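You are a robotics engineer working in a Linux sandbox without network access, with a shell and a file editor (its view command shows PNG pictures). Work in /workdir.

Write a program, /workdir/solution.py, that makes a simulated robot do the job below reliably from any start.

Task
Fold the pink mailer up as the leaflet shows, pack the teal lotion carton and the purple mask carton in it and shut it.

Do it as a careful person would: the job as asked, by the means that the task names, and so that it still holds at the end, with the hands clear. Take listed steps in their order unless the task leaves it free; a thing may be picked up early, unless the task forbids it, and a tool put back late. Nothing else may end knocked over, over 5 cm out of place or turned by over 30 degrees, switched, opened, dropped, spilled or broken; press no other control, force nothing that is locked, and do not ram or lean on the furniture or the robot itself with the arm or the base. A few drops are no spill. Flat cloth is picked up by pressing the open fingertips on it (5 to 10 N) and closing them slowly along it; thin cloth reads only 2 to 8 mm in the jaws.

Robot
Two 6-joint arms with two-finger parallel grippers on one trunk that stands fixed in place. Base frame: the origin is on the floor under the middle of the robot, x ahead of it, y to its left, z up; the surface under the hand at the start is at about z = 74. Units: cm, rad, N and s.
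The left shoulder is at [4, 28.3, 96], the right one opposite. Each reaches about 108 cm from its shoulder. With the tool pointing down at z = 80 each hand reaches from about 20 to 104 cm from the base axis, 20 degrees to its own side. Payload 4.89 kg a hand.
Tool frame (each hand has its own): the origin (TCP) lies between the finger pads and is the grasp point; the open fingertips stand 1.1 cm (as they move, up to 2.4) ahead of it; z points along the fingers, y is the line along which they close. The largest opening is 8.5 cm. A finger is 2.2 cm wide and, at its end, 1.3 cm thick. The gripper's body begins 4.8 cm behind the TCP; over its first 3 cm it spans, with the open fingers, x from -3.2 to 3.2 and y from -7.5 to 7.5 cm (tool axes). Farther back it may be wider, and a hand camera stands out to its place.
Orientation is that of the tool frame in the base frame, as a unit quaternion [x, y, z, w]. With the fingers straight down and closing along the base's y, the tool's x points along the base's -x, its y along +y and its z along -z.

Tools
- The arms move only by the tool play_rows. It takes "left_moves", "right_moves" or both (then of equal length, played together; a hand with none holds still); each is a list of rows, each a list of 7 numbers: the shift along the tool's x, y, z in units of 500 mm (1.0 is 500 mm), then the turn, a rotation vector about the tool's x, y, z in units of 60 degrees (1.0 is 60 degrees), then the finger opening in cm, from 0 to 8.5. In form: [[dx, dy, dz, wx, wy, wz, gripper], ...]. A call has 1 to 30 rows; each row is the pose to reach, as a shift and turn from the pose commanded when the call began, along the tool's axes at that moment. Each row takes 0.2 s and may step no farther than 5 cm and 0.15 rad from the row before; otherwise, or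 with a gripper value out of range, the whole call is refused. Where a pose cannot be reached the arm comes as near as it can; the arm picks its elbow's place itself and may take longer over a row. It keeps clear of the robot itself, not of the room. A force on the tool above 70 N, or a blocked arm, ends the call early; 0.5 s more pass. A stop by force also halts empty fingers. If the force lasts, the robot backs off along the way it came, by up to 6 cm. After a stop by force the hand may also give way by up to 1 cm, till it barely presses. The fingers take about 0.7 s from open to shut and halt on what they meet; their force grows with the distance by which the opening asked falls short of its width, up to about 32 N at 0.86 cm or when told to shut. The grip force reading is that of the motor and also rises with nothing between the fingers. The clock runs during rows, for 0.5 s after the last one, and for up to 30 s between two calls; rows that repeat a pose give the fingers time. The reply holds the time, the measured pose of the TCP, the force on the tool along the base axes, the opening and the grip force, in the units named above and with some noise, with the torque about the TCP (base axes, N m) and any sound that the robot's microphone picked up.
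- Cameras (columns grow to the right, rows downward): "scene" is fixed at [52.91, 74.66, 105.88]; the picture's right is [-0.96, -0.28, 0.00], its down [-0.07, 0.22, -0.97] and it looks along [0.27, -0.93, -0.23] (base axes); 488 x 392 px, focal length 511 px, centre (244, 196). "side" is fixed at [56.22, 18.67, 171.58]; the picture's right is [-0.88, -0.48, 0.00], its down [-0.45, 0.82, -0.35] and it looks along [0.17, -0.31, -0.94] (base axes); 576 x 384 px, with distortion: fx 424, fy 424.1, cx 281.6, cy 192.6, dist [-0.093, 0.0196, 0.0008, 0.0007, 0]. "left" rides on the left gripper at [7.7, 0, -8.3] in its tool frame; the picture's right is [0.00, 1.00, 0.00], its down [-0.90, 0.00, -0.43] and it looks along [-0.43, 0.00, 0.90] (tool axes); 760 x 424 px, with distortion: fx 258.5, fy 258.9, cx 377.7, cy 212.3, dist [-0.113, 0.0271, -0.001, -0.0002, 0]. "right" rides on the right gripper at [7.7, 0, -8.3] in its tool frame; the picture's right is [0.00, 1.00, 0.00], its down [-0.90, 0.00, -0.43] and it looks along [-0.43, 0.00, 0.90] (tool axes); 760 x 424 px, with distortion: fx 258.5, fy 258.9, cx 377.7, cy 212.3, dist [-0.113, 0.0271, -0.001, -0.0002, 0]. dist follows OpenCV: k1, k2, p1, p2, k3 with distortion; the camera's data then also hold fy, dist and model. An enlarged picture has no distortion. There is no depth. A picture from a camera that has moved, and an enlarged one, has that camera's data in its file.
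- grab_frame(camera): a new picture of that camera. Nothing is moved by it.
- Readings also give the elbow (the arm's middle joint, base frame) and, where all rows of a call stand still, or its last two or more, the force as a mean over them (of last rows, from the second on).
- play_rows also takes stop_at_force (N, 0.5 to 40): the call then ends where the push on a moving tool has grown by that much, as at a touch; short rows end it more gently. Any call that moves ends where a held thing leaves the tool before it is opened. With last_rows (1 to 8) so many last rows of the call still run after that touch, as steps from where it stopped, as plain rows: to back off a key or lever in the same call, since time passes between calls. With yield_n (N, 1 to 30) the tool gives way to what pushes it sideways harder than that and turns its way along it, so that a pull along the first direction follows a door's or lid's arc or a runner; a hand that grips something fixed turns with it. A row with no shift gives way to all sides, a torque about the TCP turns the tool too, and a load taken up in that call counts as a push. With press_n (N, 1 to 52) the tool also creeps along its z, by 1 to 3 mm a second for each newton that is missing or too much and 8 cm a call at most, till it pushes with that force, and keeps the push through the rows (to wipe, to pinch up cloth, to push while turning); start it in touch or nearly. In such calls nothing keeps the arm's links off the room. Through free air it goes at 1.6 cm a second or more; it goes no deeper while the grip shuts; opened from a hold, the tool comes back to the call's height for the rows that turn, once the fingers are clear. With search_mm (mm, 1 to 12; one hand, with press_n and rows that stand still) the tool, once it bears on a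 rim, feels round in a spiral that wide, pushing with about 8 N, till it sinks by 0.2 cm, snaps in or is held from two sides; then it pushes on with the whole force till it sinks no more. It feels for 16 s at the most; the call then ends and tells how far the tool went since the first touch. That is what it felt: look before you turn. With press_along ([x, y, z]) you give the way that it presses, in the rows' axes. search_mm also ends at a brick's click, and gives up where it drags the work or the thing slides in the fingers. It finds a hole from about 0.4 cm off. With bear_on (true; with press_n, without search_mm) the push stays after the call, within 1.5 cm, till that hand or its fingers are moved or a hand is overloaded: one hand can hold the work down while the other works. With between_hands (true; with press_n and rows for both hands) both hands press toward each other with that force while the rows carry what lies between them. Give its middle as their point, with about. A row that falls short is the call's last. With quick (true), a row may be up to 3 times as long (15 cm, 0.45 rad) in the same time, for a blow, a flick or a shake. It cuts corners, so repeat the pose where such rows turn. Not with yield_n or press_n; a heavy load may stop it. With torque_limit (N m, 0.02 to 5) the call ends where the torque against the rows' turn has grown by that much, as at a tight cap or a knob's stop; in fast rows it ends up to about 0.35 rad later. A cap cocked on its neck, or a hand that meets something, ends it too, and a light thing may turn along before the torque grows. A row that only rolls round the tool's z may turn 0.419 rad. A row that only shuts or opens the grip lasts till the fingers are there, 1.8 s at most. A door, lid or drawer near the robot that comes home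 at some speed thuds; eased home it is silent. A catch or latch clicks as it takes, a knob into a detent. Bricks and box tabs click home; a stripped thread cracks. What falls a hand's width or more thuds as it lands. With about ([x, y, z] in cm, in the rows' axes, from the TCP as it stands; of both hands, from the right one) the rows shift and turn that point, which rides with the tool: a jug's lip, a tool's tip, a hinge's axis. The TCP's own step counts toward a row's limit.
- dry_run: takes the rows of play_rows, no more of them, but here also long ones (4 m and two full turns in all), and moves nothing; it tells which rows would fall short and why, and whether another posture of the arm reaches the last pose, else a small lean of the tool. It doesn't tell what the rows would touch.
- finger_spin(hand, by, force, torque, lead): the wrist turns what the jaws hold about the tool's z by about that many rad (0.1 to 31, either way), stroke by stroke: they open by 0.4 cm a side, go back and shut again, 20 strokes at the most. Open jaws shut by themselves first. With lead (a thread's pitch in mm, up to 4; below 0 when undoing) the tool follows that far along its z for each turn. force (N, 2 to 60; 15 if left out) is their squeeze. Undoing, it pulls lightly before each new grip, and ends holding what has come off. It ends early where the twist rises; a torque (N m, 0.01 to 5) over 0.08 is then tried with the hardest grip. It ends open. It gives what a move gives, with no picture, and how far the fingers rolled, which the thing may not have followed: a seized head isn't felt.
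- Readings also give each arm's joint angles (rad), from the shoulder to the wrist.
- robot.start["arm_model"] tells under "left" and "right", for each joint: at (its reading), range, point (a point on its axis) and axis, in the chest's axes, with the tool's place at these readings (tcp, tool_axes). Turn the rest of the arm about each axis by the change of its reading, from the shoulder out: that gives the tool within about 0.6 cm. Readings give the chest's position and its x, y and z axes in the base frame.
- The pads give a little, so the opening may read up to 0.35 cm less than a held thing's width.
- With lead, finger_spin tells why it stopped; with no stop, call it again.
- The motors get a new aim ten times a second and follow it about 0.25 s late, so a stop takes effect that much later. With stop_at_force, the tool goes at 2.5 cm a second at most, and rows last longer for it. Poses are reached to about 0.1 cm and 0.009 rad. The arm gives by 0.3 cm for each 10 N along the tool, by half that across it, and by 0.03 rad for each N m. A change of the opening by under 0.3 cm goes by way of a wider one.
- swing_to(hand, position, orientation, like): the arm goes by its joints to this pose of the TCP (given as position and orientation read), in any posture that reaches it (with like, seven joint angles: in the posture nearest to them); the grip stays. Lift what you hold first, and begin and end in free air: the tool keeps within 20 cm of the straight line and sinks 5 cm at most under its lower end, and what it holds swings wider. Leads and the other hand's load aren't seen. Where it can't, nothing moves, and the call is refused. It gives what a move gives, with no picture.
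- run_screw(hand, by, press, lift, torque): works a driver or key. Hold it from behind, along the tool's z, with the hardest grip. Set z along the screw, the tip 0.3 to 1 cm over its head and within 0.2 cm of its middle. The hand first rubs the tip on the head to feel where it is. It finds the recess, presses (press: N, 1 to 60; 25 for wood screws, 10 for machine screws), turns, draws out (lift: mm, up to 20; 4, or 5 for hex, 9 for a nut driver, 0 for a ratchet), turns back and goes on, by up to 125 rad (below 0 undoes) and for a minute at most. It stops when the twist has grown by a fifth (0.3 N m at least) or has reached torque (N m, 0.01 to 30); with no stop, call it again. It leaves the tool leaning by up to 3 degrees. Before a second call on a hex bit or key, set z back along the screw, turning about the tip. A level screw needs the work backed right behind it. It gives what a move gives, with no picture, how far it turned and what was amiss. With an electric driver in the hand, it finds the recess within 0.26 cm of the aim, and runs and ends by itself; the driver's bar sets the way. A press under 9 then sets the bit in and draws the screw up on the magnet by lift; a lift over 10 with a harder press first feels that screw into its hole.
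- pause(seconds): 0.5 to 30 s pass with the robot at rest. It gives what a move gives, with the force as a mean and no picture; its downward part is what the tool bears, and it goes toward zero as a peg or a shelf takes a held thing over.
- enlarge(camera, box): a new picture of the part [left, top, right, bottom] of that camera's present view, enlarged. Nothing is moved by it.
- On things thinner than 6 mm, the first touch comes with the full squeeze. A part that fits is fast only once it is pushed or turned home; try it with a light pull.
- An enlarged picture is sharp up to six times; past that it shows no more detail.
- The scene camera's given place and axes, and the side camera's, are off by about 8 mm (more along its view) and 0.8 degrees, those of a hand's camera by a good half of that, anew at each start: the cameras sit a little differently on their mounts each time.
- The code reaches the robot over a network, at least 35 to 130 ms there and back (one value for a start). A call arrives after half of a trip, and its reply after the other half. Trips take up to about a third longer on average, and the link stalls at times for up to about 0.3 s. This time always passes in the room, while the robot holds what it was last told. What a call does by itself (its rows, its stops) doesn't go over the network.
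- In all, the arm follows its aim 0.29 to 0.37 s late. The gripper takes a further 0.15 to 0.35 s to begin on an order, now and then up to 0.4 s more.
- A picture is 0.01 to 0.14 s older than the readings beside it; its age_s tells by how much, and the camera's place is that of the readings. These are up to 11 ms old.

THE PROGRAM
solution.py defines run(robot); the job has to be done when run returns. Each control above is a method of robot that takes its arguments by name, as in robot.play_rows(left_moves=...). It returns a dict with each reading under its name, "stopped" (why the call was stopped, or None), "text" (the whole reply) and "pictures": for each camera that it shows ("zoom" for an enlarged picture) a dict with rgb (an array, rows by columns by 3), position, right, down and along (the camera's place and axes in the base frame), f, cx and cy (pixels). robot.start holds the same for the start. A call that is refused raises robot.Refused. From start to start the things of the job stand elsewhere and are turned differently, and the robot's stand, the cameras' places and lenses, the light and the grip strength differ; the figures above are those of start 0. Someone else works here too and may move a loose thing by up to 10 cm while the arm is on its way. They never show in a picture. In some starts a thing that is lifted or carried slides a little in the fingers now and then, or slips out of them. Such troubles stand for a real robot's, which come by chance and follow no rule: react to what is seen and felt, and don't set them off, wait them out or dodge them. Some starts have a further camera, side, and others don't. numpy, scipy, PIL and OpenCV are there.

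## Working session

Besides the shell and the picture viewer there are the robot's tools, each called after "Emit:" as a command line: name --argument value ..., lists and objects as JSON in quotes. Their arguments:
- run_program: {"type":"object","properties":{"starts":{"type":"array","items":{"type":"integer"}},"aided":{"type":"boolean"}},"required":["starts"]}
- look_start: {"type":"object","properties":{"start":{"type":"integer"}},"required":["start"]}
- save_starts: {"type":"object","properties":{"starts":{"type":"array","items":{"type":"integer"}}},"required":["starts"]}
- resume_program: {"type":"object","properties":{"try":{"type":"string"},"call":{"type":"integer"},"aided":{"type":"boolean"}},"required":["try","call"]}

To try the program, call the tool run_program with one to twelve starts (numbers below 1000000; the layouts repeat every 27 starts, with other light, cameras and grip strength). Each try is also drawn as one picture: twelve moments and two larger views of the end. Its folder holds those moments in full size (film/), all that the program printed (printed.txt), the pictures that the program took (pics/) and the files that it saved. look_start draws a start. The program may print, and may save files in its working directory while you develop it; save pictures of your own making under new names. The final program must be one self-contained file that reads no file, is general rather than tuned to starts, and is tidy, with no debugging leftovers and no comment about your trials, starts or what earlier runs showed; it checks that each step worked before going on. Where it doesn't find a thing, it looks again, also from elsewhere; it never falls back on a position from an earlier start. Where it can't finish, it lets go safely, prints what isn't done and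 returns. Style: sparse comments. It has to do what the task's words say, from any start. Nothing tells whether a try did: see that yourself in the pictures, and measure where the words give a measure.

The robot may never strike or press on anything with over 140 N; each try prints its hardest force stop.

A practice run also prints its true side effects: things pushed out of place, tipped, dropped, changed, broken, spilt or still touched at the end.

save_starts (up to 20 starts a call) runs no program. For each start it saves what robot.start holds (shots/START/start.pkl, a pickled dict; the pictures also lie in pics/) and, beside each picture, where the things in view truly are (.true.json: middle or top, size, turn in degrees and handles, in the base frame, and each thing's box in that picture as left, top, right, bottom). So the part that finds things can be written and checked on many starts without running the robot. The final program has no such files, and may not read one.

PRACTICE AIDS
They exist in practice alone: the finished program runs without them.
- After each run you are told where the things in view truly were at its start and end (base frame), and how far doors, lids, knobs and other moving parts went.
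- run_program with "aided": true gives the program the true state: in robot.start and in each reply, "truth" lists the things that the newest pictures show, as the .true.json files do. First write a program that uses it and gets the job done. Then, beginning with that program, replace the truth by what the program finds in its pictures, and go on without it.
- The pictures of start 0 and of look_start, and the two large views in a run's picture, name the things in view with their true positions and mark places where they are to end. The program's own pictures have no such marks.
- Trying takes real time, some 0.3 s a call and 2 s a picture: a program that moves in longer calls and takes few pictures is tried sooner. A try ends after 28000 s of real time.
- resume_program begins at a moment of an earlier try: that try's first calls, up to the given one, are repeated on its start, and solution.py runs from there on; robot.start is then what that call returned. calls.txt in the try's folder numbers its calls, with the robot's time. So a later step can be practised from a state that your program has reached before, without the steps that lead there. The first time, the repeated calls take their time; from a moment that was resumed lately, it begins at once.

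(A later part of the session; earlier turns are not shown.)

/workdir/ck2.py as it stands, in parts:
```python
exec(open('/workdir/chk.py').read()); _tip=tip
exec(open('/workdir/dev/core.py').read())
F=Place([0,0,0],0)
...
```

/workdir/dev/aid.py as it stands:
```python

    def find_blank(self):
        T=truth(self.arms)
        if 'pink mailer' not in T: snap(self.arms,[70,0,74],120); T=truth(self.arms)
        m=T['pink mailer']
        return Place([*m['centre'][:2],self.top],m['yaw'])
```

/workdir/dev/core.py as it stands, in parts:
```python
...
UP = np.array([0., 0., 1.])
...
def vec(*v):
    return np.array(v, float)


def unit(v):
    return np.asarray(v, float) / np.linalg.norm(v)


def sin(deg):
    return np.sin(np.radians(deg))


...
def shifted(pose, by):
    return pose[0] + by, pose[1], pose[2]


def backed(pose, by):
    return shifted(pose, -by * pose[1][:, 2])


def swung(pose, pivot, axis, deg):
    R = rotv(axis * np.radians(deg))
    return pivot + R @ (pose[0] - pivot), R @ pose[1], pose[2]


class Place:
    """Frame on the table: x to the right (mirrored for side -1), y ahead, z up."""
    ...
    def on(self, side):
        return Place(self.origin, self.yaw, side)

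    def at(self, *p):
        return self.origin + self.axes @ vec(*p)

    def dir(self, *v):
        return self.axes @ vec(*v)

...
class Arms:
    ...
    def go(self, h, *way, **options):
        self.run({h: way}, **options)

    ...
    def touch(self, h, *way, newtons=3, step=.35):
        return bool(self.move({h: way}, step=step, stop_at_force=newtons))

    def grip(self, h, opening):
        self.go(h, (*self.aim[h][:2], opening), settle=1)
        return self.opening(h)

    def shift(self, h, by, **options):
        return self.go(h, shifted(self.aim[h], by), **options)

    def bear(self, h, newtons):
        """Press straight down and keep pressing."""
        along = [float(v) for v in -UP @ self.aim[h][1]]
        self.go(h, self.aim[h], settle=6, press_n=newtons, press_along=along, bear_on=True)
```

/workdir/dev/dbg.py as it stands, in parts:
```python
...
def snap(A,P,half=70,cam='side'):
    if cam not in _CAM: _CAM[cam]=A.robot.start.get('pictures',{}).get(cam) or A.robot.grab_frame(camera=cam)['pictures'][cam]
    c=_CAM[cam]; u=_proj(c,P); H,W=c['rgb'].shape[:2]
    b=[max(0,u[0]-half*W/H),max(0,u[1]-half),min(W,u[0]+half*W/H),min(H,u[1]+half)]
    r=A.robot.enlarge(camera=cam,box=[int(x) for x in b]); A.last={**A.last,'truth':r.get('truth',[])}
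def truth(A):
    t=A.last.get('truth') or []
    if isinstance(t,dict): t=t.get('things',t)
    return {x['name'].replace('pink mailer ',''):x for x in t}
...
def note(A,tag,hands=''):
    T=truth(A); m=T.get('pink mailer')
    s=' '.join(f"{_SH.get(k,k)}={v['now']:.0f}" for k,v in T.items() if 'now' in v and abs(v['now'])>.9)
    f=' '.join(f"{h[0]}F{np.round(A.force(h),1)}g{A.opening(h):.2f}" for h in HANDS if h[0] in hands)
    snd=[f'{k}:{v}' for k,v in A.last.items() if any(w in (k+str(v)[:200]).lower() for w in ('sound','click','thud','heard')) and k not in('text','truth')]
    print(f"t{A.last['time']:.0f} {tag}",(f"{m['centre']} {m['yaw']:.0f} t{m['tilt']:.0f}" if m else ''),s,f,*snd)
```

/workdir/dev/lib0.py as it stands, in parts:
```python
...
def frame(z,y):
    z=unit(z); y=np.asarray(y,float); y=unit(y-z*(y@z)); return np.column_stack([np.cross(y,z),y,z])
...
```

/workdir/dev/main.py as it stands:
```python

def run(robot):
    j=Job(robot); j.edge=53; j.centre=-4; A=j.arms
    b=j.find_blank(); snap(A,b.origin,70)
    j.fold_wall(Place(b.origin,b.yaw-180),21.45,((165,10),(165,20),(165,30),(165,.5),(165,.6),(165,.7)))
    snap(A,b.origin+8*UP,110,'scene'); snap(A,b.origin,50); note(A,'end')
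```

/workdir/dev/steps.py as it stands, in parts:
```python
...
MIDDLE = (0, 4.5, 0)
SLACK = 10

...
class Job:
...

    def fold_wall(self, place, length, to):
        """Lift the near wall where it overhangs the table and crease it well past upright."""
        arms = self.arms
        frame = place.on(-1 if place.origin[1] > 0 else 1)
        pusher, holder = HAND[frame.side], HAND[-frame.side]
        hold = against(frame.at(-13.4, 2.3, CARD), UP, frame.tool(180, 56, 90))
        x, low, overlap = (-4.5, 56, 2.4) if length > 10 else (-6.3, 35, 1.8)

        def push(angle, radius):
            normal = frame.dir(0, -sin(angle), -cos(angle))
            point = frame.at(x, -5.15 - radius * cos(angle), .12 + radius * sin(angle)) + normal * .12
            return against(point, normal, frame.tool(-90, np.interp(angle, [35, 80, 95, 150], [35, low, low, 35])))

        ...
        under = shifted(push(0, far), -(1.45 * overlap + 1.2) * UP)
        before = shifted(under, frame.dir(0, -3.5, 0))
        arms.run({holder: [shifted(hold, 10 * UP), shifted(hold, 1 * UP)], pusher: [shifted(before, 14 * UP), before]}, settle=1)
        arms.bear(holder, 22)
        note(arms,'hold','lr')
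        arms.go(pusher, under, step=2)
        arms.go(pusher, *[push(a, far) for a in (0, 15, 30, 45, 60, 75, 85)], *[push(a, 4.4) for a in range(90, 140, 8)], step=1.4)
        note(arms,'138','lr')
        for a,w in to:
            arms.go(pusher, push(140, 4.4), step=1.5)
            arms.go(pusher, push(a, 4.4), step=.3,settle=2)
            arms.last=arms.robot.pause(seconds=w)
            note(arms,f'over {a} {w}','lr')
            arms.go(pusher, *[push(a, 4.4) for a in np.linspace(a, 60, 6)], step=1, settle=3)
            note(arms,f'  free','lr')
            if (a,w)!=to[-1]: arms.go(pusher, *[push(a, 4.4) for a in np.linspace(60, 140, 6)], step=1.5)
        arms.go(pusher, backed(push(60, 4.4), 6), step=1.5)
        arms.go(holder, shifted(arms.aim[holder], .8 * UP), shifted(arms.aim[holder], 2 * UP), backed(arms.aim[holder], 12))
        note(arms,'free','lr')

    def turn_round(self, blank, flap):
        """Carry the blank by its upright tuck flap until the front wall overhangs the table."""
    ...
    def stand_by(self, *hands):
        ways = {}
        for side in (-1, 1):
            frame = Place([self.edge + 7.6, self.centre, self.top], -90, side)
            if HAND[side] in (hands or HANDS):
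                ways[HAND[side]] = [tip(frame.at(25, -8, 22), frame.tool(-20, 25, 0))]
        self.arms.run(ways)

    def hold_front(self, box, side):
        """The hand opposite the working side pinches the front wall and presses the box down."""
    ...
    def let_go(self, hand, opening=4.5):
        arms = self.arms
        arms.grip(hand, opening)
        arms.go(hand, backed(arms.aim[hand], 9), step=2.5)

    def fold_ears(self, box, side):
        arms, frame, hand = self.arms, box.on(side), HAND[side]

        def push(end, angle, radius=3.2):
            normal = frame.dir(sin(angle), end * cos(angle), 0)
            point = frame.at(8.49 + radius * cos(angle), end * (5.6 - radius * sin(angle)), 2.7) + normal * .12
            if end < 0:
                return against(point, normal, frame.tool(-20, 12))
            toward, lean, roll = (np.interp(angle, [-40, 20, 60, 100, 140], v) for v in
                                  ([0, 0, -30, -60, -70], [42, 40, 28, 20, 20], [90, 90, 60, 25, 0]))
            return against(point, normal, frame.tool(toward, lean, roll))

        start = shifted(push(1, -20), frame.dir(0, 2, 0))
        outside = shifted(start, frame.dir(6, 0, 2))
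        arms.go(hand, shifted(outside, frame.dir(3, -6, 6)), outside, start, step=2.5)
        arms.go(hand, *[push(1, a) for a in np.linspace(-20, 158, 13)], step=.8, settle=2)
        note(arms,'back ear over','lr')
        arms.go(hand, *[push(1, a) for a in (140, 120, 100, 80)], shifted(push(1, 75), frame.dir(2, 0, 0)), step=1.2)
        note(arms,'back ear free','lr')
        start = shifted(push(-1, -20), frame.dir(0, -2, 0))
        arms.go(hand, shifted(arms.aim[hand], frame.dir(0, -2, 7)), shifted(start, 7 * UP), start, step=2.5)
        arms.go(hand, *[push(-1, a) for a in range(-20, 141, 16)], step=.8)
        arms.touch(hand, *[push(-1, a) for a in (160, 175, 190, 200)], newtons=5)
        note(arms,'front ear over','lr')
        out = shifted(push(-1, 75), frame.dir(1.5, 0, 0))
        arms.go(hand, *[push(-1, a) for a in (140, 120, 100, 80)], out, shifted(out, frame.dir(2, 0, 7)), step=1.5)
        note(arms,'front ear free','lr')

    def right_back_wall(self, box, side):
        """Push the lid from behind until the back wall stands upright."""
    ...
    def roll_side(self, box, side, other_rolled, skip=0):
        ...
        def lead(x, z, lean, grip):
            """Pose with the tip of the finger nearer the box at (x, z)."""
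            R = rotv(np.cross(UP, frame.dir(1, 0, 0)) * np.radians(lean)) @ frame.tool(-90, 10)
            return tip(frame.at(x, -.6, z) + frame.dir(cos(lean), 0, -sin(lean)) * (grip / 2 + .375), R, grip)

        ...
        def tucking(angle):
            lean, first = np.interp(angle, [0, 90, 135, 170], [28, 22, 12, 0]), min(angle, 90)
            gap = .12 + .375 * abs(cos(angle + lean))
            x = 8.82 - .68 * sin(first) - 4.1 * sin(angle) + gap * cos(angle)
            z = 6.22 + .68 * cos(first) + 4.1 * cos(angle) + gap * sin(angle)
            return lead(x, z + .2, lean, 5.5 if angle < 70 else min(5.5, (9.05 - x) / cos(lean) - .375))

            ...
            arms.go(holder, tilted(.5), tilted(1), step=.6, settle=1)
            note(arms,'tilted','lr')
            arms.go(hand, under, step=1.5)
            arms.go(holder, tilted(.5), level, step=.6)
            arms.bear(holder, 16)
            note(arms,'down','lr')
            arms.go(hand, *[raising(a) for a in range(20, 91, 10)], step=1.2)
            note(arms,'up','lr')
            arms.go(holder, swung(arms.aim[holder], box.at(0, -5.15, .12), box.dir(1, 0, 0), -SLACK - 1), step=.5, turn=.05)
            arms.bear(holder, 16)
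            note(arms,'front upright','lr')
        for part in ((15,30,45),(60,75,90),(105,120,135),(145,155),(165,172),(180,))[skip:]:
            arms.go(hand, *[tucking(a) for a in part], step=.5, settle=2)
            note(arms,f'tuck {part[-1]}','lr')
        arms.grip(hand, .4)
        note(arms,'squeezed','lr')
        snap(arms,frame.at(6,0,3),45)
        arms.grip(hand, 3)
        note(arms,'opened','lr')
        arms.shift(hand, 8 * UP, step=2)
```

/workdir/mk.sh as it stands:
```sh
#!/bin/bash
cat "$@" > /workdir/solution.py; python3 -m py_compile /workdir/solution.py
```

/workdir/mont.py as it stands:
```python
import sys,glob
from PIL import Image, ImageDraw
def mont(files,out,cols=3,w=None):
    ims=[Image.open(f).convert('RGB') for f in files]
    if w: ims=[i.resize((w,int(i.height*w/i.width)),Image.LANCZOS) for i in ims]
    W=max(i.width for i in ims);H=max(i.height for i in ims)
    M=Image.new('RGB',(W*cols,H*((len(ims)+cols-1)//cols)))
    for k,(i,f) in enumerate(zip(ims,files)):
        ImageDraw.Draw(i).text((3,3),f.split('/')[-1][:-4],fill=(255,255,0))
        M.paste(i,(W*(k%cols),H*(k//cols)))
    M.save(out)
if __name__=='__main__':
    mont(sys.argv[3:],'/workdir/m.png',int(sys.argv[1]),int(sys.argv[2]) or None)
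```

Emit:
resume_program --try "runs/015_start5" --call 9 --aided true

```text
start 5: the program ran to its end; ended at 165 s after 41 calls; force stops 0; side effects: none; picture: runs/025_start5/film.png
truly, at the start (base frame, cm): pink mailer middle [76.1, -19.8, 74.1], turned 76.0 degrees; teal lotion carton middle [84.9, 19.5, 74.9], turned -20.0 degrees; pink mailer inside top [75.7, -19.7, 74.3], turned 76.0 degrees; purple mask carton middle [84.9, -42.8, 74.9], turned -107.0 degrees; pink mailer right lid wing middle [62.6, -6.3, 74.1], turned to 0.0 degrees (shut 90.0, open 0.0); pink mailer right back ear middle [70.8, -7.5, 74.1], turned to 0.0 degrees (shut 90.0, open 0.0); pink mailer right inner wall middle [80.5, -1.8, 74.1], turned to -0.0 degrees (shut 90.0, open 0.0); pink mailer right wall top middle [79.7, -5.0, 74.1], turned to -0.0 degrees (shut 90.0, open 0.0); pink mailer left lid wing middle [58.0, -25.6, 74.1], turned to 0.0 degrees (shut 90.0, open 0.0); pink mailer tuck flap middle [52.9, -14.2, 74.1], turned to -0.0 degrees (shut 90.0, open 0.0); pink mailer lid middle [60.3, -16.0, 74.1], turned to -0.0 degrees (shut 90.0, open 0.0); pink mailer right outer wall middle [78.9, -8.3, 74.1], turned to -0.0 degrees (shut 90.0, open 0.0); pink mailer left back ear middle [65.7, -28.4, 74.1], turned to 0.0 degrees (shut 90.0, open 0.0); pink mailer back wall middle [68.1, -17.9, 74.1], turned to -0.0 degrees (shut 90.0, open 0.0); pink mailer left inner wall middle [71.7, -37.9, 74.1], turned to -0.0 degrees (shut 90.0, open 0.0); pink mailer left wall top middle [72.5, -34.7, 74.1], turned to -0.0 degrees (shut 90.0, open 0.0)
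truly, at the end (base frame, cm): pink mailer middle [70.4, -4.7, 74.2], turned 93.0 degrees; teal lotion carton middle [84.9, 19.5, 74.9], turned -20.0 degrees; pink mailer inside top [70.0, -4.7, 74.3], turned 93.0 degrees; purple mask carton middle [84.9, -42.8, 74.9], turned -107.0 degrees; pink mailer right inner wall middle [69.4, 13.8, 74.2], turned to 0.1 degrees (shut 90.0, open 0.0); pink mailer right lid wing middle [65.0, 4.9, 85.2], turned to 0.1 degrees (shut 90.0, open 0.0); pink mailer lid middle [65.5, -5.0, 85.2], turned to 0.8 degrees (shut 90.0, open 0.0); pink mailer right back ear middle [63.9, 5.5, 77.1], turned to -23.3 degrees (shut 90.0, open 0.0); pink mailer back wall middle [65.3, -5.0, 77.2], turned to 90.8 degrees (shut 90.0, open 0.0); pink mailer right wall top middle [69.6, 10.6, 74.2], turned to 1.3 degrees (shut 90.0, open 0.0); pink mailer tuck flap middle [65.8, -5.0, 92.9], turned to 1.1 degrees (shut 90.0, open 0.0); pink mailer right outer wall middle [69.8, 7.2, 74.1], turned to -0.0 degrees (shut 90.0, open 0.0); pink mailer right front ear middle [77.9, 6.5, 74.2], turned to 0.2 degrees (shut 90.0, open 0.0); pink mailer left lid wing middle [66.1, -14.9, 85.2], turned to 0.1 degrees (shut 90.0, open 0.0); pink mailer left back ear middle [65.0, -15.6, 77.1], turned to -23.3 degrees (shut 90.0, open 0.0); clamp bar middle [73.0, 39.8, 75.4], turned 0.0 degrees
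truly, parts that move: pink mailer right lid wing turns from 90 (shut) to 0 (open) degrees: 0 at the start, 0 to 0.1 on the way, 0.1 at the end; pink mailer right back ear turns from 90 (shut) to 0 (open) degrees: 0 at the start, -44 to 0.1 on the way, -23.3 at the end; pink mailer right inner wall turns from 90 (shut) to 0 (open) degrees: -0 at the start, -0 to 0.1 on the way, 0.1 at the end; pink mailer right wall top turns from 90 (shut) to 0 (open) degrees: -0 at the start, -0.1 to 1.3 on the way, 1.3 at the end; pink mailer left lid wing turns from 90 (shut) to 0 (open) degrees: 0 at the start, 0 to 0.2 on the way, 0.1 at the end; pink mailer tuck flap turns from 90 (shut) to 0 (open) degrees: -0 at the start, -0 to 2.2 on the way, 1.1 at the end; pink mailer lid turns from 90 (shut) to 0 (open) degrees: -0 at the start, -0 to 7.8 on the way, 0.8 at the end; pink mailer right outer wall turns from 90 (shut) to 0 (open) degrees: -0 at the start, -0.1 to -0 on the way, -0 at the end
t30 hold [69.6, -4.7, 74.2] 90 t0 rt=1 lF[-4.3  0.  15.3]g0.00 rF[ 0.   0.2 -0.1]g0.00
t42 138 [69.9, -4.7, 74.2] 91 t0 rt=1 B=136 rbe=-2 T=1 lbe=-1 lF[-2.9 -1.7 21.5]g0.00 rF[-3.9  1.   1.3]g0.00
t56 over 165 10 [70.2, -4.7, 74.1] 92 t0 rt=1 B=149 rbe=-32 lbe=-32 T=1 lF[ 1.3 -0.7 22.2]g0.00 rF[-6.6 -0.2 16. ]g0.00
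t60   free [70.2, -4.7, 74.2] 92 t0 rt=1 B=89 rbe=-15 T=1 lbe=-15 lF[ 0.2 -0.3 23.3]g0.00 rF[-0.2 -0.  -0.6]g0.00
t86 over 165 20 [70.3, -4.7, 74.1] 92 t0 rt=1 B=150 rbe=-38 lbe=-38 T=1 lF[ 1.7 -0.1 22.1]g0.00 rF[-7.  -2.6 13.4]g0.00
t90   free [70.3, -4.7, 74.2] 92 t0 rt=1 B=90 rbe=-20 T=1 lbe=-20 lF[ 1.   0.2 23. ]g0.00 rF[ 0.3  0.3 -0.3]g0.00
t126 over 165 30 [70.4, -4.7, 74.1] 93 t0 rt=1 B=152 rbe=-44 lbe=-44 T=1 lF[ 2.2  0.5 22. ]g0.00 rF[-7.  -2.4 11.8]g0.00
t130   free [70.5, -4.7, 74.2] 93 t0 rt=1 rbe=-23 B=91 T=1 lbe=-23 lF[ 1.4  0.7 22.8]g0.00 rF[-0.2  0.2 -0.2]g0.00
t136 over 165 0.5 [70.5, -4.7, 74.1] 93 t0 rt=1 B=149 rbe=-34 lbe=-34 T=1 lF[ 2.6  0.8 22.1]g0.00 rF[-8.4 -2.4 11.8]g0.00
t140   free [70.5, -4.7, 74.2] 93 t0 rt=1 rbe=-23 B=91 T=1 lbe=-23 lF[ 1.4  0.8 22.7]g0.00 rF[-0.2  0.2 -0.1]g0.00
t147 over 165 0.6 [70.5, -4.7, 74.1] 93 t0 rt=1 B=149 rbe=-33 lbe=-33 T=1 lF[ 2.5  0.8 21.9]g0.00 rF[-9.1 -2.2 10.6]g0.00
t151   free [70.5, -4.7, 74.2] 93 t0 rt=1 rbe=-23 B=91 T=1 lbe=-23 lF[ 1.2  0.6 23. ]g0.00 rF[-0.2 -0.2 -0.5]g0.00
t158 over 165 0.7 [70.5, -4.7, 74.1] 93 t0 rt=1 B=149 rbe=-34 lbe=-34 T=1 lF[ 2.5  0.7 21.9]g0.00 rF[-9.4 -2.9 11.2]g0.00
t162   free [70.5, -4.7, 74.2] 93 t0 rt=1 rbe=-23 B=91 T=1 lbe=-23 lF[ 1.6  1.  22.8]g0.00 rF[-0.2  0.2 -0.4]g0.00
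t165 free [70.4, -4.7, 74.2] 93 t0 rbe=-23 B=91 rt=1 T=1 lbe=-23 lF[-0.4  0.3  0. ]g0.00 rF[-0.6  0.5  0.8]g0.00
t165 end [70.4, -4.7, 74.2] 93 t0 rbe=-23 B=91 rt=1 T=1 lbe=-23
```

```bash
cd /workdir
python3 - <<'E'
s=open('dev/core.py').read()
s=s.replace('''    def bear(self''','''    def wait(self, seconds):
        self.last = self.robot.pause(seconds=seconds)

    def bear(self''')
open('dev/core.py','w').write(s)
s=open('dev/steps.py').read()
a=s.index("        for a,w in to:"); b=s.index("        arms.go(holder, shifted(arms.aim[holder], .8 * UP), shifted(arms.aim[holder], 2 * UP)")
s=s[:a]+'''        arms.go(pusher, push(165, 4.4), step=.4)
        arms.wait(10)
        note(arms,'over','lr')
        arms.go(pusher, *[push(a, 4.4) for a in np.linspace(165, 70, 6)], backed(push(70, 4.4), 6), step=1.2)
'''+s[b:]
s=s.replace("def fold_wall(self, place, length, to):","def fold_wall(self, place, length):").replace("SLACK = 10","SLACK = 3")
s=s.replace('''start = shifted(push(1, -20), frame.dir(0, 2, 0))''','''start = shifted(push(1, -30), frame.dir(0, 2, 0))''')
s=s.replace('''np.linspace(-20, 158, 13)], step=.8, settle=2)
''','''np.linspace(-30, 152, 13)], step=.8)
        arms.wait(5)
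''')
s=s.replace("end * (5.6 - radius * sin(angle))","end * (5.3 - radius * sin(angle))")
s=s.replace('''start = shifted(push(-1, -20), frame.dir(0, -2, 0))''','''start = shifted(push(-1, -30), frame.dir(0, -2, 0))''')
s=s.replace('''for a in range(-20, 141, 16)], step=.8)
        arms.touch(hand, *[push(-1, a) for a in (160, 175, 190, 200)], newtons=5)
''','''for a in np.linspace(-30, 152, 13)], step=.8)
        arms.wait(5)
''')
a=s.index("            arms.go(holder, swung(arms.aim[holder]"); b=s.index("        for part in ((15")
s=s[:a]+s[b:]
open('dev/steps.py','w').write(s)
open('dev/main.py','w').write('''
def run(robot):
    j=Job(robot); j.edge=53; j.centre=-4; A=j.arms
    b=j.find_blank()
    snap(A,b.origin,90)
    j.fold_wall(Place(b.origin,b.yaw-180),21.45)
    snap(A,b.origin,90); t=truth(A)['tuck flap']; p=vec(*t['pivot']); 
    j.turn_round(j.find_blank(),p+5.4*unit(vec(*t['centre'])-p))
    b=j.find_blank(); snap(A,b.origin,70); note(A,'placed')
    j.fold_wall(b,6.05)
    j.stand_by()
    snap(A,b.origin,60); b=j.find_blank()
    j.hold_front(b,1); b=j.find_blank(); j.fold_ears(b,1); j.let_go('left'); j.stand_by()
    b=j.find_blank(); j.hold_front(b,-1); b=j.find_blank(); snap(A,b.on(-1).at(6,0,3),42)
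    j.fold_ears(b,-1)
    j.right_back_wall(b,-1)
    j.roll_side(b,-1,False)
    snap(A,b.origin+8*UP,110,'scene'); snap(A,b.origin,50); note(A,'end')
''')
E
./mk.sh dev/core.py dev/dbg.py dev/steps.py dev/aid.py dev/main.py; sed -n '/^def run/,$p' runs/021_start5/solution.py
```

```text
def run(robot):
    j=Job(robot); j.edge=53; j.centre=-4; A=j.arms
    for side in (1,-1):
        j.hold_front(j.find_blank(),side)
        b=j.find_blank(); snap(A,b.on(side).at(5,0,3),36)
        j.fold_ears(b,side)
        if side==1:
            j.let_go('left'); j.stand_by()
    snap(A,b.on(-1).at(6,0,3),42)
    j.roll_side(j.find_blank(),-1,False)
    snap(A,b.origin+8*UP,110,'scene'); snap(A,b.origin,50); note(A,'end')
```

Emit:
resume_program --try "runs/015_start5" --call 9 --aided true

```text
start 5: the program ran to its end; ended at 262 s after 78 calls; force stops 0; side effects: care box front is still touched; picture: runs/026_start5/film.png
truly, at the start (base frame, cm): pink mailer middle [76.1, -19.8, 74.1], turned 76.0 degrees; teal lotion carton middle [84.9, 19.5, 74.9], turned -20.0 degrees; pink mailer inside top [75.7, -19.7, 74.3], turned 76.0 degrees; purple mask carton middle [84.9, -42.8, 74.9], turned -107.0 degrees; pink mailer right lid wing middle [62.6, -6.3, 74.1], turned to 0.0 degrees (shut 90.0, open 0.0); pink mailer right back ear middle [70.8, -7.5, 74.1], turned to 0.0 degrees (shut 90.0, open 0.0); pink mailer right inner wall middle [80.5, -1.8, 74.1], turned to -0.0 degrees (shut 90.0, open 0.0); pink mailer right wall top middle [79.7, -5.0, 74.1], turned to -0.0 degrees (shut 90.0, open 0.0); pink mailer left lid wing middle [58.0, -25.6, 74.1], turned to 0.0 degrees (shut 90.0, open 0.0); pink mailer tuck flap middle [52.9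, -14.2, 74.1], turned to -0.0 degrees (shut 90.0, open 0.0); pink mailer lid middle [60.3, -16.0, 74.1], turned to -0.0 degrees (shut 90.0, open 0.0); pink mailer right outer wall middle [78.9, -8.3, 74.1], turned to -0.0 degrees (shut 90.0, open 0.0); pink mailer left back ear middle [65.7, -28.4, 74.1], turned to 0.0 degrees (shut 90.0, open 0.0); pink mailer back wall middle [68.1, -17.9, 74.1], turned to -0.0 degrees (shut 90.0, open 0.0); pink mailer left inner wall middle [71.7, -37.9, 74.1], turned to -0.0 degrees (shut 90.0, open 0.0); pink mailer left wall top middle [72.5, -34.7, 74.1], turned to -0.0 degrees (shut 90.0, open 0.0)
truly, at the end (base frame, cm): pink mailer middle [62.0, -4.0, 74.2], turned -88.0 degrees; teal lotion carton middle [84.9, 19.5, 74.9], turned -20.0 degrees; pink mailer inside top [62.4, -4.0, 74.3], turned -88.0 degrees; purple mask carton middle [84.9, -42.8, 74.9], turned -107.0 degrees; pink mailer front wall middle [56.6, -4.1, 77.2], turned to 86.4 degrees (shut 90.0, open 0.0); pink mailer right front ear middle [59.1, -12.7, 77.2], turned to 87.8 degrees (shut 90.0, open 0.0); pink mailer left wall top middle [61.7, 4.5, 80.4], turned to 70.2 degrees (shut 90.0, open 0.0); pink mailer left lid wing middle [67.3, 6.1, 85.2], turned to 1.4 degrees (shut 90.0, open 0.0); pink mailer left inner wall middle [61.7, 4.1, 77.5], turned to 107.0 degrees (shut 90.0, open 0.0); pink mailer left outer wall middle [61.7, 4.9, 77.2], turned to 89.7 degrees (shut 90.0, open 0.0); pink mailer left front ear middle [58.6, 4.4, 77.2], turned to 89.4 degrees (shut 90.0, open 0.0); pink mailer right back ear middle [65.3, -12.6, 77.2], turned to 84.9 degrees (shut 90.0, open 0.0); pink mailer left back ear middle [64.8, 4.6, 77.2], turned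 to 89.4 degrees (shut 90.0, open 0.0); pink mailer right outer wall middle [62.3, -15.9, 74.2], turned to 0.9 degrees (shut 90.0, open 0.0); pink mailer lid middle [67.6, -3.8, 85.2], turned to 1.2 degrees (shut 90.0, open 0.0); pink mailer back wall middle [67.3, -3.8, 77.2], turned to 86.8 degrees (shut 90.0, open 0.0)
truly, parts that move: pink mailer right lid wing turns from 90 (shut) to 0 (open) degrees: 0 at the start, 0 to 0.1 on the way, 0.1 at the end; pink mailer right back ear turns from 90 (shut) to 0 (open) degrees: 0 at the start, -30.7 to 146.7 on the way, 84.9 at the end; pink mailer right inner wall turns from 90 (shut) to 0 (open) degrees: -0 at the start, -0 to 0.1 on the way, 0.1 at the end; pink mailer right wall top turns from 90 (shut) to 0 (open) degrees: -0 at the start, -0.1 to 1.7 on the way, 1.2 at the end; pink mailer left lid wing turns from 90 (shut) to 0 (open) degrees: 0 at the start, 0 to 12.1 on the way, 1.4 at the end; pink mailer tuck flap turns from 90 (shut) to 0 (open) degrees: -0 at the start, -0 to 2.2 on the way, 0.6 at the end; pink mailer lid turns from 90 (shut) to 0 (open) degrees: -0 at the start, -0 to 7.8 on the way, 1.2 at the end; pink mailer right outer wall turns from 90 (shut) to 0 (open) degrees: -0 at the start, -0.1 to 3.9 on the way, 0.9 at the end
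0 rt=1 lF[-1.  -0.7 -0.8]g0.01 rF[ 0.1 -0.7 11.6]g0.25
t218 front ear over [62.0, -4.2, 74.2] -89 t0 lfe=156 F=87 rfe=88 lbe=85 lt=1 rbe=85 B=80 rt=1 lF[0.9 0.6 2.3]g0.01 rF[-0.7 -1.7 14.1]g0.32
t221 front ear free [61.8, -3.9, 74.2] -88 t0 F=87 rfe=88 lfe=73 rbe=85 lt=1 lbe=85 B=80 rt=1 lF[ 0.5  0.1 -0.5]g0.01 rF[-2.   0.1 16.6]g0.27
t226 back wall pushed [61.8, -3.9, 74.7] -88 t6 left lid wing=12 F=93 rfe=88 rbe=85 lbe=85 ro=1 B=93 L=5 lfe=73 lt=1 lF[ 2.3 -0.2 -0.6]g0.01 rF[-1.7 -0.8 14.6]g0.27
t228 back wall free [61.8, -3.9, 74.2] -88 t0 F=87 rfe=88 left lid wing=1 rbe=85 B=89 L=2 lfe=73 lbe=85 lF[0.2 1.3 0.2]g0.01 rF[-0.4  1.1 12.6]g0.27
t234 tilted [61.8, -4.1, 75.9] -88 t8 F=84 rfe=88 rbe=85 ro=4 B=88 lt=1 rt=2 lfe=73 L=1 lF[-0.2  0.7 -0.7]g0.01 rF[-0.3  0.   0.1]g0.27
t239 down [61.9, -4.0, 74.2] -88 t0 li=7 F=87 rfe=88 lt=8 lo=14 rbe=85 B=87 lfe=73 lbe=85 rt=1 L=1 lF[-0.1  0.6 -0.4]g0.01 rF[-3.6 -2.2 16. ]g0.31
t242 up [61.9, -4.0, 74.2] -88 t0 F=87 li=5 lt=8 rfe=88 left lid wing=1 lo=88 lfe=89 lbe=89 rbe=85 B=87 rt=1 lF[1.2 0.8 0.3]g5.48 rF[-3.2 -1.  14.8]g0.31
t245 tuck 45 [61.9, -4.0, 74.2] -88 t0 lt=41 li=12 F=86 rfe=88 lo=90 lfe=90 left lid wing=1 lbe=90 rbe=85 B=87 L=1 lF[0.1 1.6 0.7]g5.48 rF[-1.5 -2.9 17. ]g0.28
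t249 tuck 90 [61.9, -4.0, 74.2] -88 t0 lt=89 li=9 lo=90 F=86 lfe=90 rfe=88 lbe=90 left lid wing=1 rbe=85 B=87 L=1 lF[0.2 1.4 0.8]g5.13 rF[-1.2 -2.7 16.6]g0.28
t252 tuck 135 [62.0, -4.0, 74.2] -88 t0 lt=98 li=34 lo=89 lfe=89 F=86 lbe=89 rfe=88 left lid wing=1 rbe=85 B=87 L=1 lF[-0.6 -0.3  0.4]g3.98 rF[-0.3 -0.3 15.4]g0.28
t254 tuck 155 [62.0, -4.0, 74.1] -88 t0 lt=98 li=53 lo=89 lfe=89 F=86 lbe=89 rfe=88 left lid wing=1 rbe=85 B=87 L=1 lF[0.  1.4 3.2]g2.80 rF[-1.   0.  16.4]g0.28
t255 tuck 172 [62.0, -4.0, 74.1] -88 t0 lt=97 li=65 lo=89 lfe=89 F=86 lbe=89 rfe=88 left lid wing=1 rbe=85 B=87 L=1 lF[ 1.5 -4.9  3.9]g2.15 rF[-1.   0.4 16.1]g0.28
t256 tuck 180 [62.0, -4.0, 74.1] -88 t0 lt=90 li=74 lo=89 lfe=89 F=86 lbe=89 rfe=88 left lid wing=1 rbe=85 B=87 L=1 lF[-0.4 -8.1  5.8]g1.99 rF[-0.9  0.3 16.1]g0.28
t258 squeezed [62.0, -4.0, 74.1] -88 t0 lt=88 li=77 lo=89 lfe=89 F=86 lbe=89 rfe=88 left lid wing=1 rbe=85 B=87 L=1 lF[-0.3 -6.7  6.2]g1.99 rF[-0.5  0.1 16.2]g0.28
t260 opened [62.0, -4.0, 74.2] -88 t0 lt=70 li=107 lo=90 lfe=89 F=86 lbe=89 rfe=88 left lid wing=1 rbe=85 B=87 L=1 lF[-0.   1.1  0.3]g3.00 rF[-1.  -0.6 16.3]g0.28
t262 end [62.0, -4.0, 74.2] -88 t0 F=86 rfe=88 lt=70 left lid wing=1 li=107 lo=90 lfe=89 rbe=85 lbe=89 L=1 B=87
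```

```bash
cd /workdir; head -24 runs/026_start5/printed.txt | cut -c1-200; tail -22 runs/026_start5/calls.txt | tr '\n' ';'; ls runs/026_start5/pics/*zoom.png | tail -3 | xargs python3 mont.py 2 700
```

```text
t30 hold [69.7, -4.7, 74.2] 90 t0 rt=1 lF[-4.1  0.1 15.5]g0.00 rF[ 0.   0.2 -0.1]g0.00
t42 138 [69.8, -4.7, 74.2] 91 t0 rt=1 B=137 rbe=-2 T=1 lbe=-2 lF[-1.9 -1.  21.5]g0.00 rF[-4.2  1.3  2.4]g0.00
t54 over [70.3, -4.7, 74.1] 92 t0 rt=1 B=149 rbe=-31 lbe=-31 T=1 lF[ 1.4 -0.4 22.2]g0.00 rF[-6.3 -2.3 16.6]g0.00
t60 free [70.2, -4.7, 74.2] 92 t0 rbe=-14 B=88 rt=1 T=1 lbe=-14 lF[-0.1  0.  -0.3]g0.00 rF[-0.3  0.4  0.6]g0.00
t69 pinched [70.3, -4.8, 74.2] 92 t0 T=1 rt=1 B=88 rbe=-14 lbe=-14 lF[ 0.1  0.  -0. ]g0.00 rF[0.  0.2 0. ]g0.30
t82 turned [60.9, -4.0, 74.2] -90 t0 lbe=-14 B=89 rbe=-14 lF[ 0.4 -0.7  0.3]g0.00 rF[-0.7 -0.7  1.1]g0.30
t88 placed [60.9, -4.0, 74.1] -90 t0 rt=1 lbe=-14 
t95 hold [60.9, -4.0, 74.2] -90 t0 lt=1 lbe=-14 B=88 lF[-4.   0.1 19.2]g0.00 rF[ 0.1 -0.3 -0.1]g0.01
t100 138 [61.5, -4.1, 74.2] -88 t0 lt=2 lbe=-14 F=135 B=87 lF[-0.3 -2.2 20.8]g0.00 rF[-2.   1.4  2.4]g0.01
t112 over [61.6, -4.1, 74.1] -88 t0 lt=2 lfe=-28 lbe=-14 F=149 B=87 rfe=-28 lF[ 0.2 -0.7 21.7]g0.00 rF[-8.3  0.5 15.3]g0.01
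t118 free [61.5, -4.1, 74.2] -88 t0 lfe=-13 F=88 lt=1 lbe=-14 rfe=-13 B=87 lF[-0.7  0.4  0.5]g0.00 rF[ 0.6  0.3 -0.5]g0.01
pinch 0.26
t130 held [61.5, -4.1, 74.2] -88 t0 F=87 lfe=-13 B=86 lbe=-14 lt=1 rfe=-13 rbe=-14 lF[-2.9  0.6 13.2]g0.26 rF[ 0.2  0.4 -0.1]g0.01
t148 back ear over [61.5, -4.1, 74.1] -88 t0 rbe=146 F=87 lfe=-13 B=77 rfe=-13 rt=1 lt=1 lF[-2.5  2.2 13.1]g0.26 rF[-0.4 -0.4  0.2]g0.01
t150 back ear free [61.5, -4.1, 74.2] -88 t0 F=87 rt=1 rbe=85 lfe=-13 rfe=-13 B=77 lt=1 lbe=-14 lF[-3.7  2.  14. ]g0.26 rF[-0.2 -0.8 -0.2]g0.01
t165 front ear over [61.6, -4.1, 74.2] -88 t0 rfe=150 F=87 rbe=85 lfe=-13 rt=1 B=77 lt=1 lF[-1.1  1.5 13. ]g0.28 rF[ 0.6 -0.4  0. ]g0.01
t168 front ear free [61.6, -4.1, 74.2] -88 t0 F=87 lfe=-13 rfe=88 B=77 rt=1 rbe=85 lt=1 lbe=-14 lF[-1.1  1.1 13.2]g0.28 rF[-0.4  0.   0. ]g0.01
pinch 0.29
t183 held [61.8, -4.1, 74.2] -88 t0 F=87 rfe=88 rbe=85 B=77 rt=1 lfe=-13 lbe=-14 lF[ 0.2 -0.   0.1]g0.01 rF[-2.8  0.1 12.9]g0.29
t200 back ear over [61.9, -4.2, 74.1] -88 t0 lbe=147 F=87 rfe=88 B=81 lfe=-13 lt=1 rbe=85 lF[-0.5  0.5  0.2]g0.01 rF[-2.4 -2.2 14.8]g0.31
t203 back ear free [61.9, -4.2, 74.2] -88 t0 F=87 lt=1 lbe=85 rfe=88 lfe=-13 rbe=85 B=80 rt=1 lF[-1.  -0.7 -0.8]g0.01 rF[ 0.1 -0.7 11.6]g0.25
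t218 front ear over [62.0, -4.2, 74.2] -89 t0 lfe=156 F=87 rfe=88 lbe=85 lt=1 rbe=85 B=80 rt=1 lF[0.9 0.6 2.3]g0.01 rF[-0.7 -1.7 14.1]g0.32
t221 front ear free [61.8, -3.9, 74.2] -88 t0 F=87 rfe=88 lfe=73 rbe=85 lt=1 lbe=85 B=80 rt=1 lF[ 0.5  0.1 -0.5]g0.01 rF[-2.   0.1 16.6]g0.27
t226 back wall pushed [61.8, -3.9, 74.7] -88 t6 left lid wing=12 F=93 rfe=88 rbe=85 lbe=85 ro=1 B=93 L=5 lfe=73 lt=1 lF[ 2.3 -0.2 -0.6]g0.01 rF[-1.7 -0.8 14.6]g0.27
66 226.0 s play_rows;67 227.7 s play_rows;68 231.8 s play_rows;69 233.5 s play_rows;70 235.0 s play_rows;71 236.5 s play_rows;72 238.6 s play_rows;73 242.3 s play_rows;74 245.4 s play_rows;75 248.9 s play_rows;76 251.2 s play_rows;77 252.1 s play_rows;78 253.6 s play_rows;79 255.1 s play_rows;80 256.4 s play_rows;81 257.5 s play_rows;82 257.6 s enlarge;83 260.0 s play_rows;84 261.5 s play_rows;85 261.5 s grab_frame;86 261.6 s enlarge;87 261.7 s enlarge;
```

View /workdir/m.png

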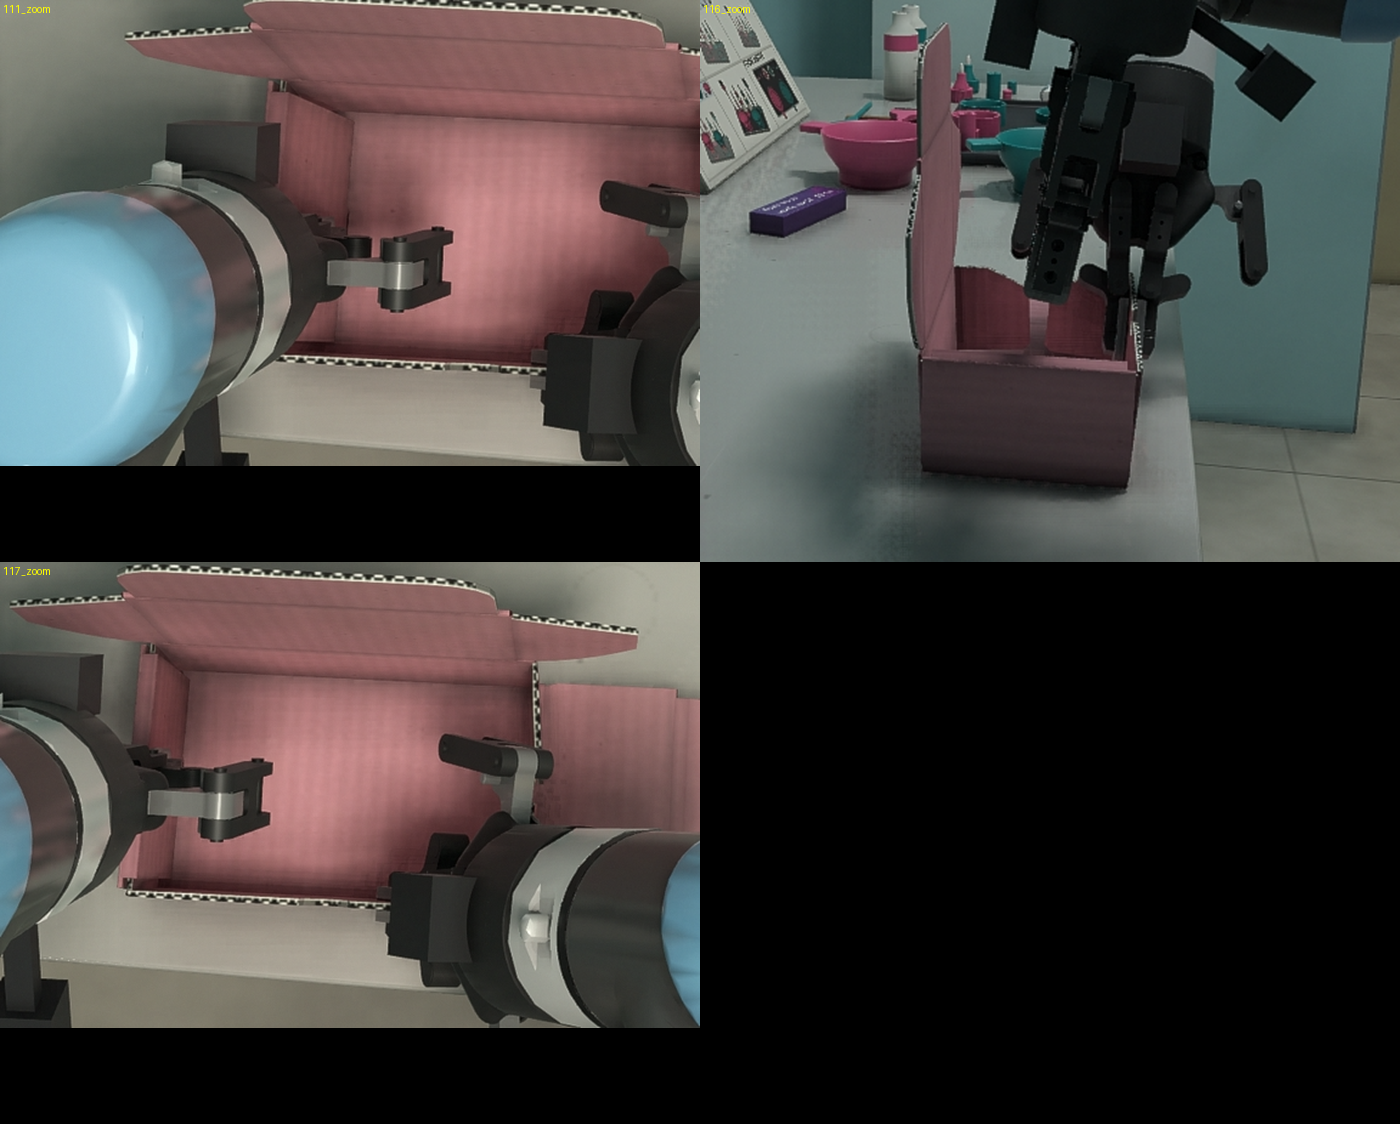

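```bash
cd /workdir; python3 - <<'E'
s=open('dev/steps.py').read()
s=s.replace("return lead(x, z + .2, lean,","return lead(x, z + np.interp(angle, [150, 180], [.2, 1.]), lean,")
s=s.replace('''        snap(arms,frame.at(6,0,3),45)
        arms.grip(hand, 3)''','''        arms.shift(hand, -1.5 * UP, step=.3, settle=2)
        note(arms,'pushed down','lr'); print(arms.last['text'][:0],[k for k in arms.last])
        snap(arms,frame.at(6,0,3),45)
        arms.grip(hand, 3)''')
open('dev/steps.py','w').write(s)
open('dev/main.py','w').write('''
def run(robot):
    j=Job(robot); j.edge=53; j.centre=-4; A=j.arms
    b=j.find_blank(); snap(A,b.on(-1).at(6,0,3),42)
    A.bear('right',16)
    j.roll_side(b,-1,False,3)
    snap(A,b.origin+8*UP,110,'scene'); snap(A,b.origin,50); note(A,'end')
''')
E
./mk.sh dev/core.py dev/dbg.py dev/steps.py dev/aid.py dev/main.py
```

```text
(no output)
```

Emit:
resume_program --try "runs/026_start5" --call 77 --aided true

```text
start 5: the program ran to its end; ended at 267 s after 15 calls; force stops 0; side effects: care box front is still touched; picture: runs/027_start5/film.png
truly, at the start (base frame, cm): pink mailer middle [76.1, -19.8, 74.1], turned 76.0 degrees; teal lotion carton middle [84.9, 19.5, 74.9], turned -20.0 degrees; pink mailer inside top [75.7, -19.7, 74.3], turned 76.0 degrees; purple mask carton middle [84.9, -42.8, 74.9], turned -107.0 degrees; pink mailer right lid wing middle [62.6, -6.3, 74.1], turned to 0.0 degrees (shut 90.0, open 0.0); pink mailer right back ear middle [70.8, -7.5, 74.1], turned to 0.0 degrees (shut 90.0, open 0.0); pink mailer right inner wall middle [80.5, -1.8, 74.1], turned to -0.0 degrees (shut 90.0, open 0.0); pink mailer right wall top middle [79.7, -5.0, 74.1], turned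 to -0.0 degrees (shut 90.0, open 0.0); pink mailer left lid wing middle [58.0, -25.6, 74.1], turned to 0.0 degrees (shut 90.0, open 0.0); pink mailer tuck flap middle [52.9, -14.2, 74.1], turned to -0.0 degrees (shut 90.0, open 0.0); pink mailer lid middle [60.3, -16.0, 74.1], turned to -0.0 degrees (shut 90.0, open 0.0); pink mailer right outer wall middle [78.9, -8.3, 74.1], turned to -0.0 degrees (shut 90.0, open 0.0); pink mailer left back ear middle [65.7, -28.4, 74.1], turned to 0.0 degrees (shut 90.0, open 0.0); pink mailer back wall middle [68.1, -17.9, 74.1], turned to -0.0 degrees (shut 90.0, open 0.0); pink mailer left inner wall middle [71.7, -37.9, 74.1], turned to -0.0 degrees (shut 90.0, open 0.0); pink mailer left wall top middle [72.5, -34.7, 74.1], turned to -0.0 degrees (shut 90.0, open 0.0)
truly, at the end (base frame, cm): pink mailer middle [62.0, -3.9, 74.2], turned -88.0 degrees; teal lotion carton middle [84.9, 19.5, 74.9], turned -20.0 degrees; pink mailer inside top [62.4, -3.9, 74.3], turned -88.0 degrees; purple mask carton middle [84.9, -42.8, 74.9], turned -107.0 degrees; pink mailer front wall middle [56.7, -4.0, 77.2], turned to 86.6 degrees (shut 90.0, open 0.0); pink mailer right front ear middle [59.2, -12.5, 77.2], turned to 87.9 degrees (shut 90.0, open 0.0); pink mailer left wall top middle [61.7, 4.7, 80.3], turned to 81.5 degrees (shut 90.0, open 0.0); pink mailer left lid wing middle [67.2, 6.2, 85.2], turned to 1.3 degrees (shut 90.0, open 0.0); pink mailer left inner wall middle [61.7, 4.3, 77.4], turned to 97.8 degrees (shut 90.0, open 0.0); pink mailer left outer wall middle [61.7, 5.0, 77.2], turned to 89.6 degrees (shut 90.0, open 0.0); pink mailer left front ear middle [58.7, 4.6, 77.2], turned to 89.4 degrees (shut 90.0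, open 0.0); pink mailer left back ear middle [64.8, 4.7, 77.2], turned to 89.4 degrees (shut 90.0, open 0.0); pink mailer right back ear middle [65.3, -12.5, 77.2], turned to 84.7 degrees (shut 90.0, open 0.0); pink mailer right outer wall middle [62.3, -15.8, 74.2], turned to 0.8 degrees (shut 90.0, open 0.0); pink mailer lid middle [67.6, -3.7, 85.2], turned to 1.2 degrees (shut 90.0, open 0.0); pink mailer back wall middle [67.3, -3.7, 77.2], turned to 87.2 degrees (shut 90.0, open 0.0)
truly, parts that move: pink mailer right lid wing turns from 90 (shut) to 0 (open) degrees: 0 at the start, 0 to 0.1 on the way, 0.1 at the end; pink mailer right back ear turns from 90 (shut) to 0 (open) degrees: 0 at the start, -32 to 147 on the way, 84.7 at the end; pink mailer right inner wall turns from 90 (shut) to 0 (open) degrees: -0 at the start, -0 to 0.1 on the way, 0.1 at the end; pink mailer right wall top turns from 90 (shut) to 0 (open) degrees: -0 at the start, -0.1 to 1.7 on the way, 1.2 at the end; pink mailer left lid wing turns from 90 (shut) to 0 (open) degrees: 0 at the start, 0 to 11.7 on the way, 1.3 at the end; pink mailer tuck flap turns from 90 (shut) to 0 (open) degrees: -0 at the start, -0 to 2.2 on the way, 0.6 at the end; pink mailer lid turns from 90 (shut) to 0 (open) degrees: -0 at the start, -0 to 7.9 on the way, 1.2 at the end; pink mailer right outer wall turns from 90 (shut) to 0 (open) degrees: -0 at the start, -0.1 to 4 on the way, 0.8 at the end
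t256 tuck 155 [61.9, -3.9, 74.2] -88 t0 lt=99 li=51 lo=90 lfe=90 F=87 lbe=90 rfe=88 left lid wing=1 rbe=85 B=87 L=1 lF[1.2 1.4 0.4]g2.74 rF[-0.6 -2.4 17.2]g0.28
t257 tuck 172 [61.9, -3.9, 74.2] -88 t0 lt=97 li=64 lo=89 lfe=89 F=87 lbe=89 rfe=88 left lid wing=1 rbe=85 B=87 L=1 lF[-1.2 -1.9  0.3]g2.07 rF[-1.6 -2.6 16.4]g0.28
t259 tuck 180 [62.0, -3.8, 74.2] -88 t0 lt=78 li=92 lo=89 lfe=89 F=87 lbe=89 rfe=88 left lid wing=1 rbe=85 B=87 L=1 lF[-0.7 -0.8 -0.1]g1.52 rF[-0.4  0.3 16.8]g0.28
t261 squeezed [62.0, -3.9, 74.2] -88 t0 lt=70 li=110 lo=90 lfe=90 F=87 lbe=90 rfe=88 left lid wing=1 rbe=85 B=87 L=1 lF[0.1 3.  0.2]g0.96 rF[-0.3 -0.6 16.4]g0.28
t263 pushed down [62.0, -3.9, 74.1] -88 t0 lt=81 li=99 lo=90 lfe=90 F=86 lbe=90 rfe=88 left lid wing=1 rbe=85 B=87 L=1 lF[-4.7  8.3 20.8]g0.96 rF[ 0.9 -1.1 15.7]g0.28 heard:click
 ['stopped', 'text', 'time', 'left_position', 'left_orientation', 'left_ft_force', 'left_mean force', 'left_moment', 'left_opening', 'left_grasp_force', 'left_joint angles', 'left_elbow', 'right_position', 'right_orientation', 'right_ft_force', 'right_mean force', 'right_still pressing with', 'right_moment', 'right_opening', 'right_grasp_force', 'right_joint angles', 'right_elbow', "left joints allow a turn about the tool's z of", 'chest position', 'chest axes', 'heard', 'truth', 'pictures']
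t265 opened [62.0, -3.9, 74.2] -88 t0 lt=82 li=98 lo=90 lfe=89 F=87 lbe=89 rfe=88 left lid wing=1 rbe=85 B=87 L=1 lF[-0.3  0.1  0.2]g2.97 rF[-0.4 -1.3 16.3]g0.28
t267 end [62.0, -3.9, 74.2] -88 t0 F=87 rfe=88 lt=82 left lid wing=1 li=98 lo=90 lfe=89 lbe=89 rbe=85 L=1 B=87
```

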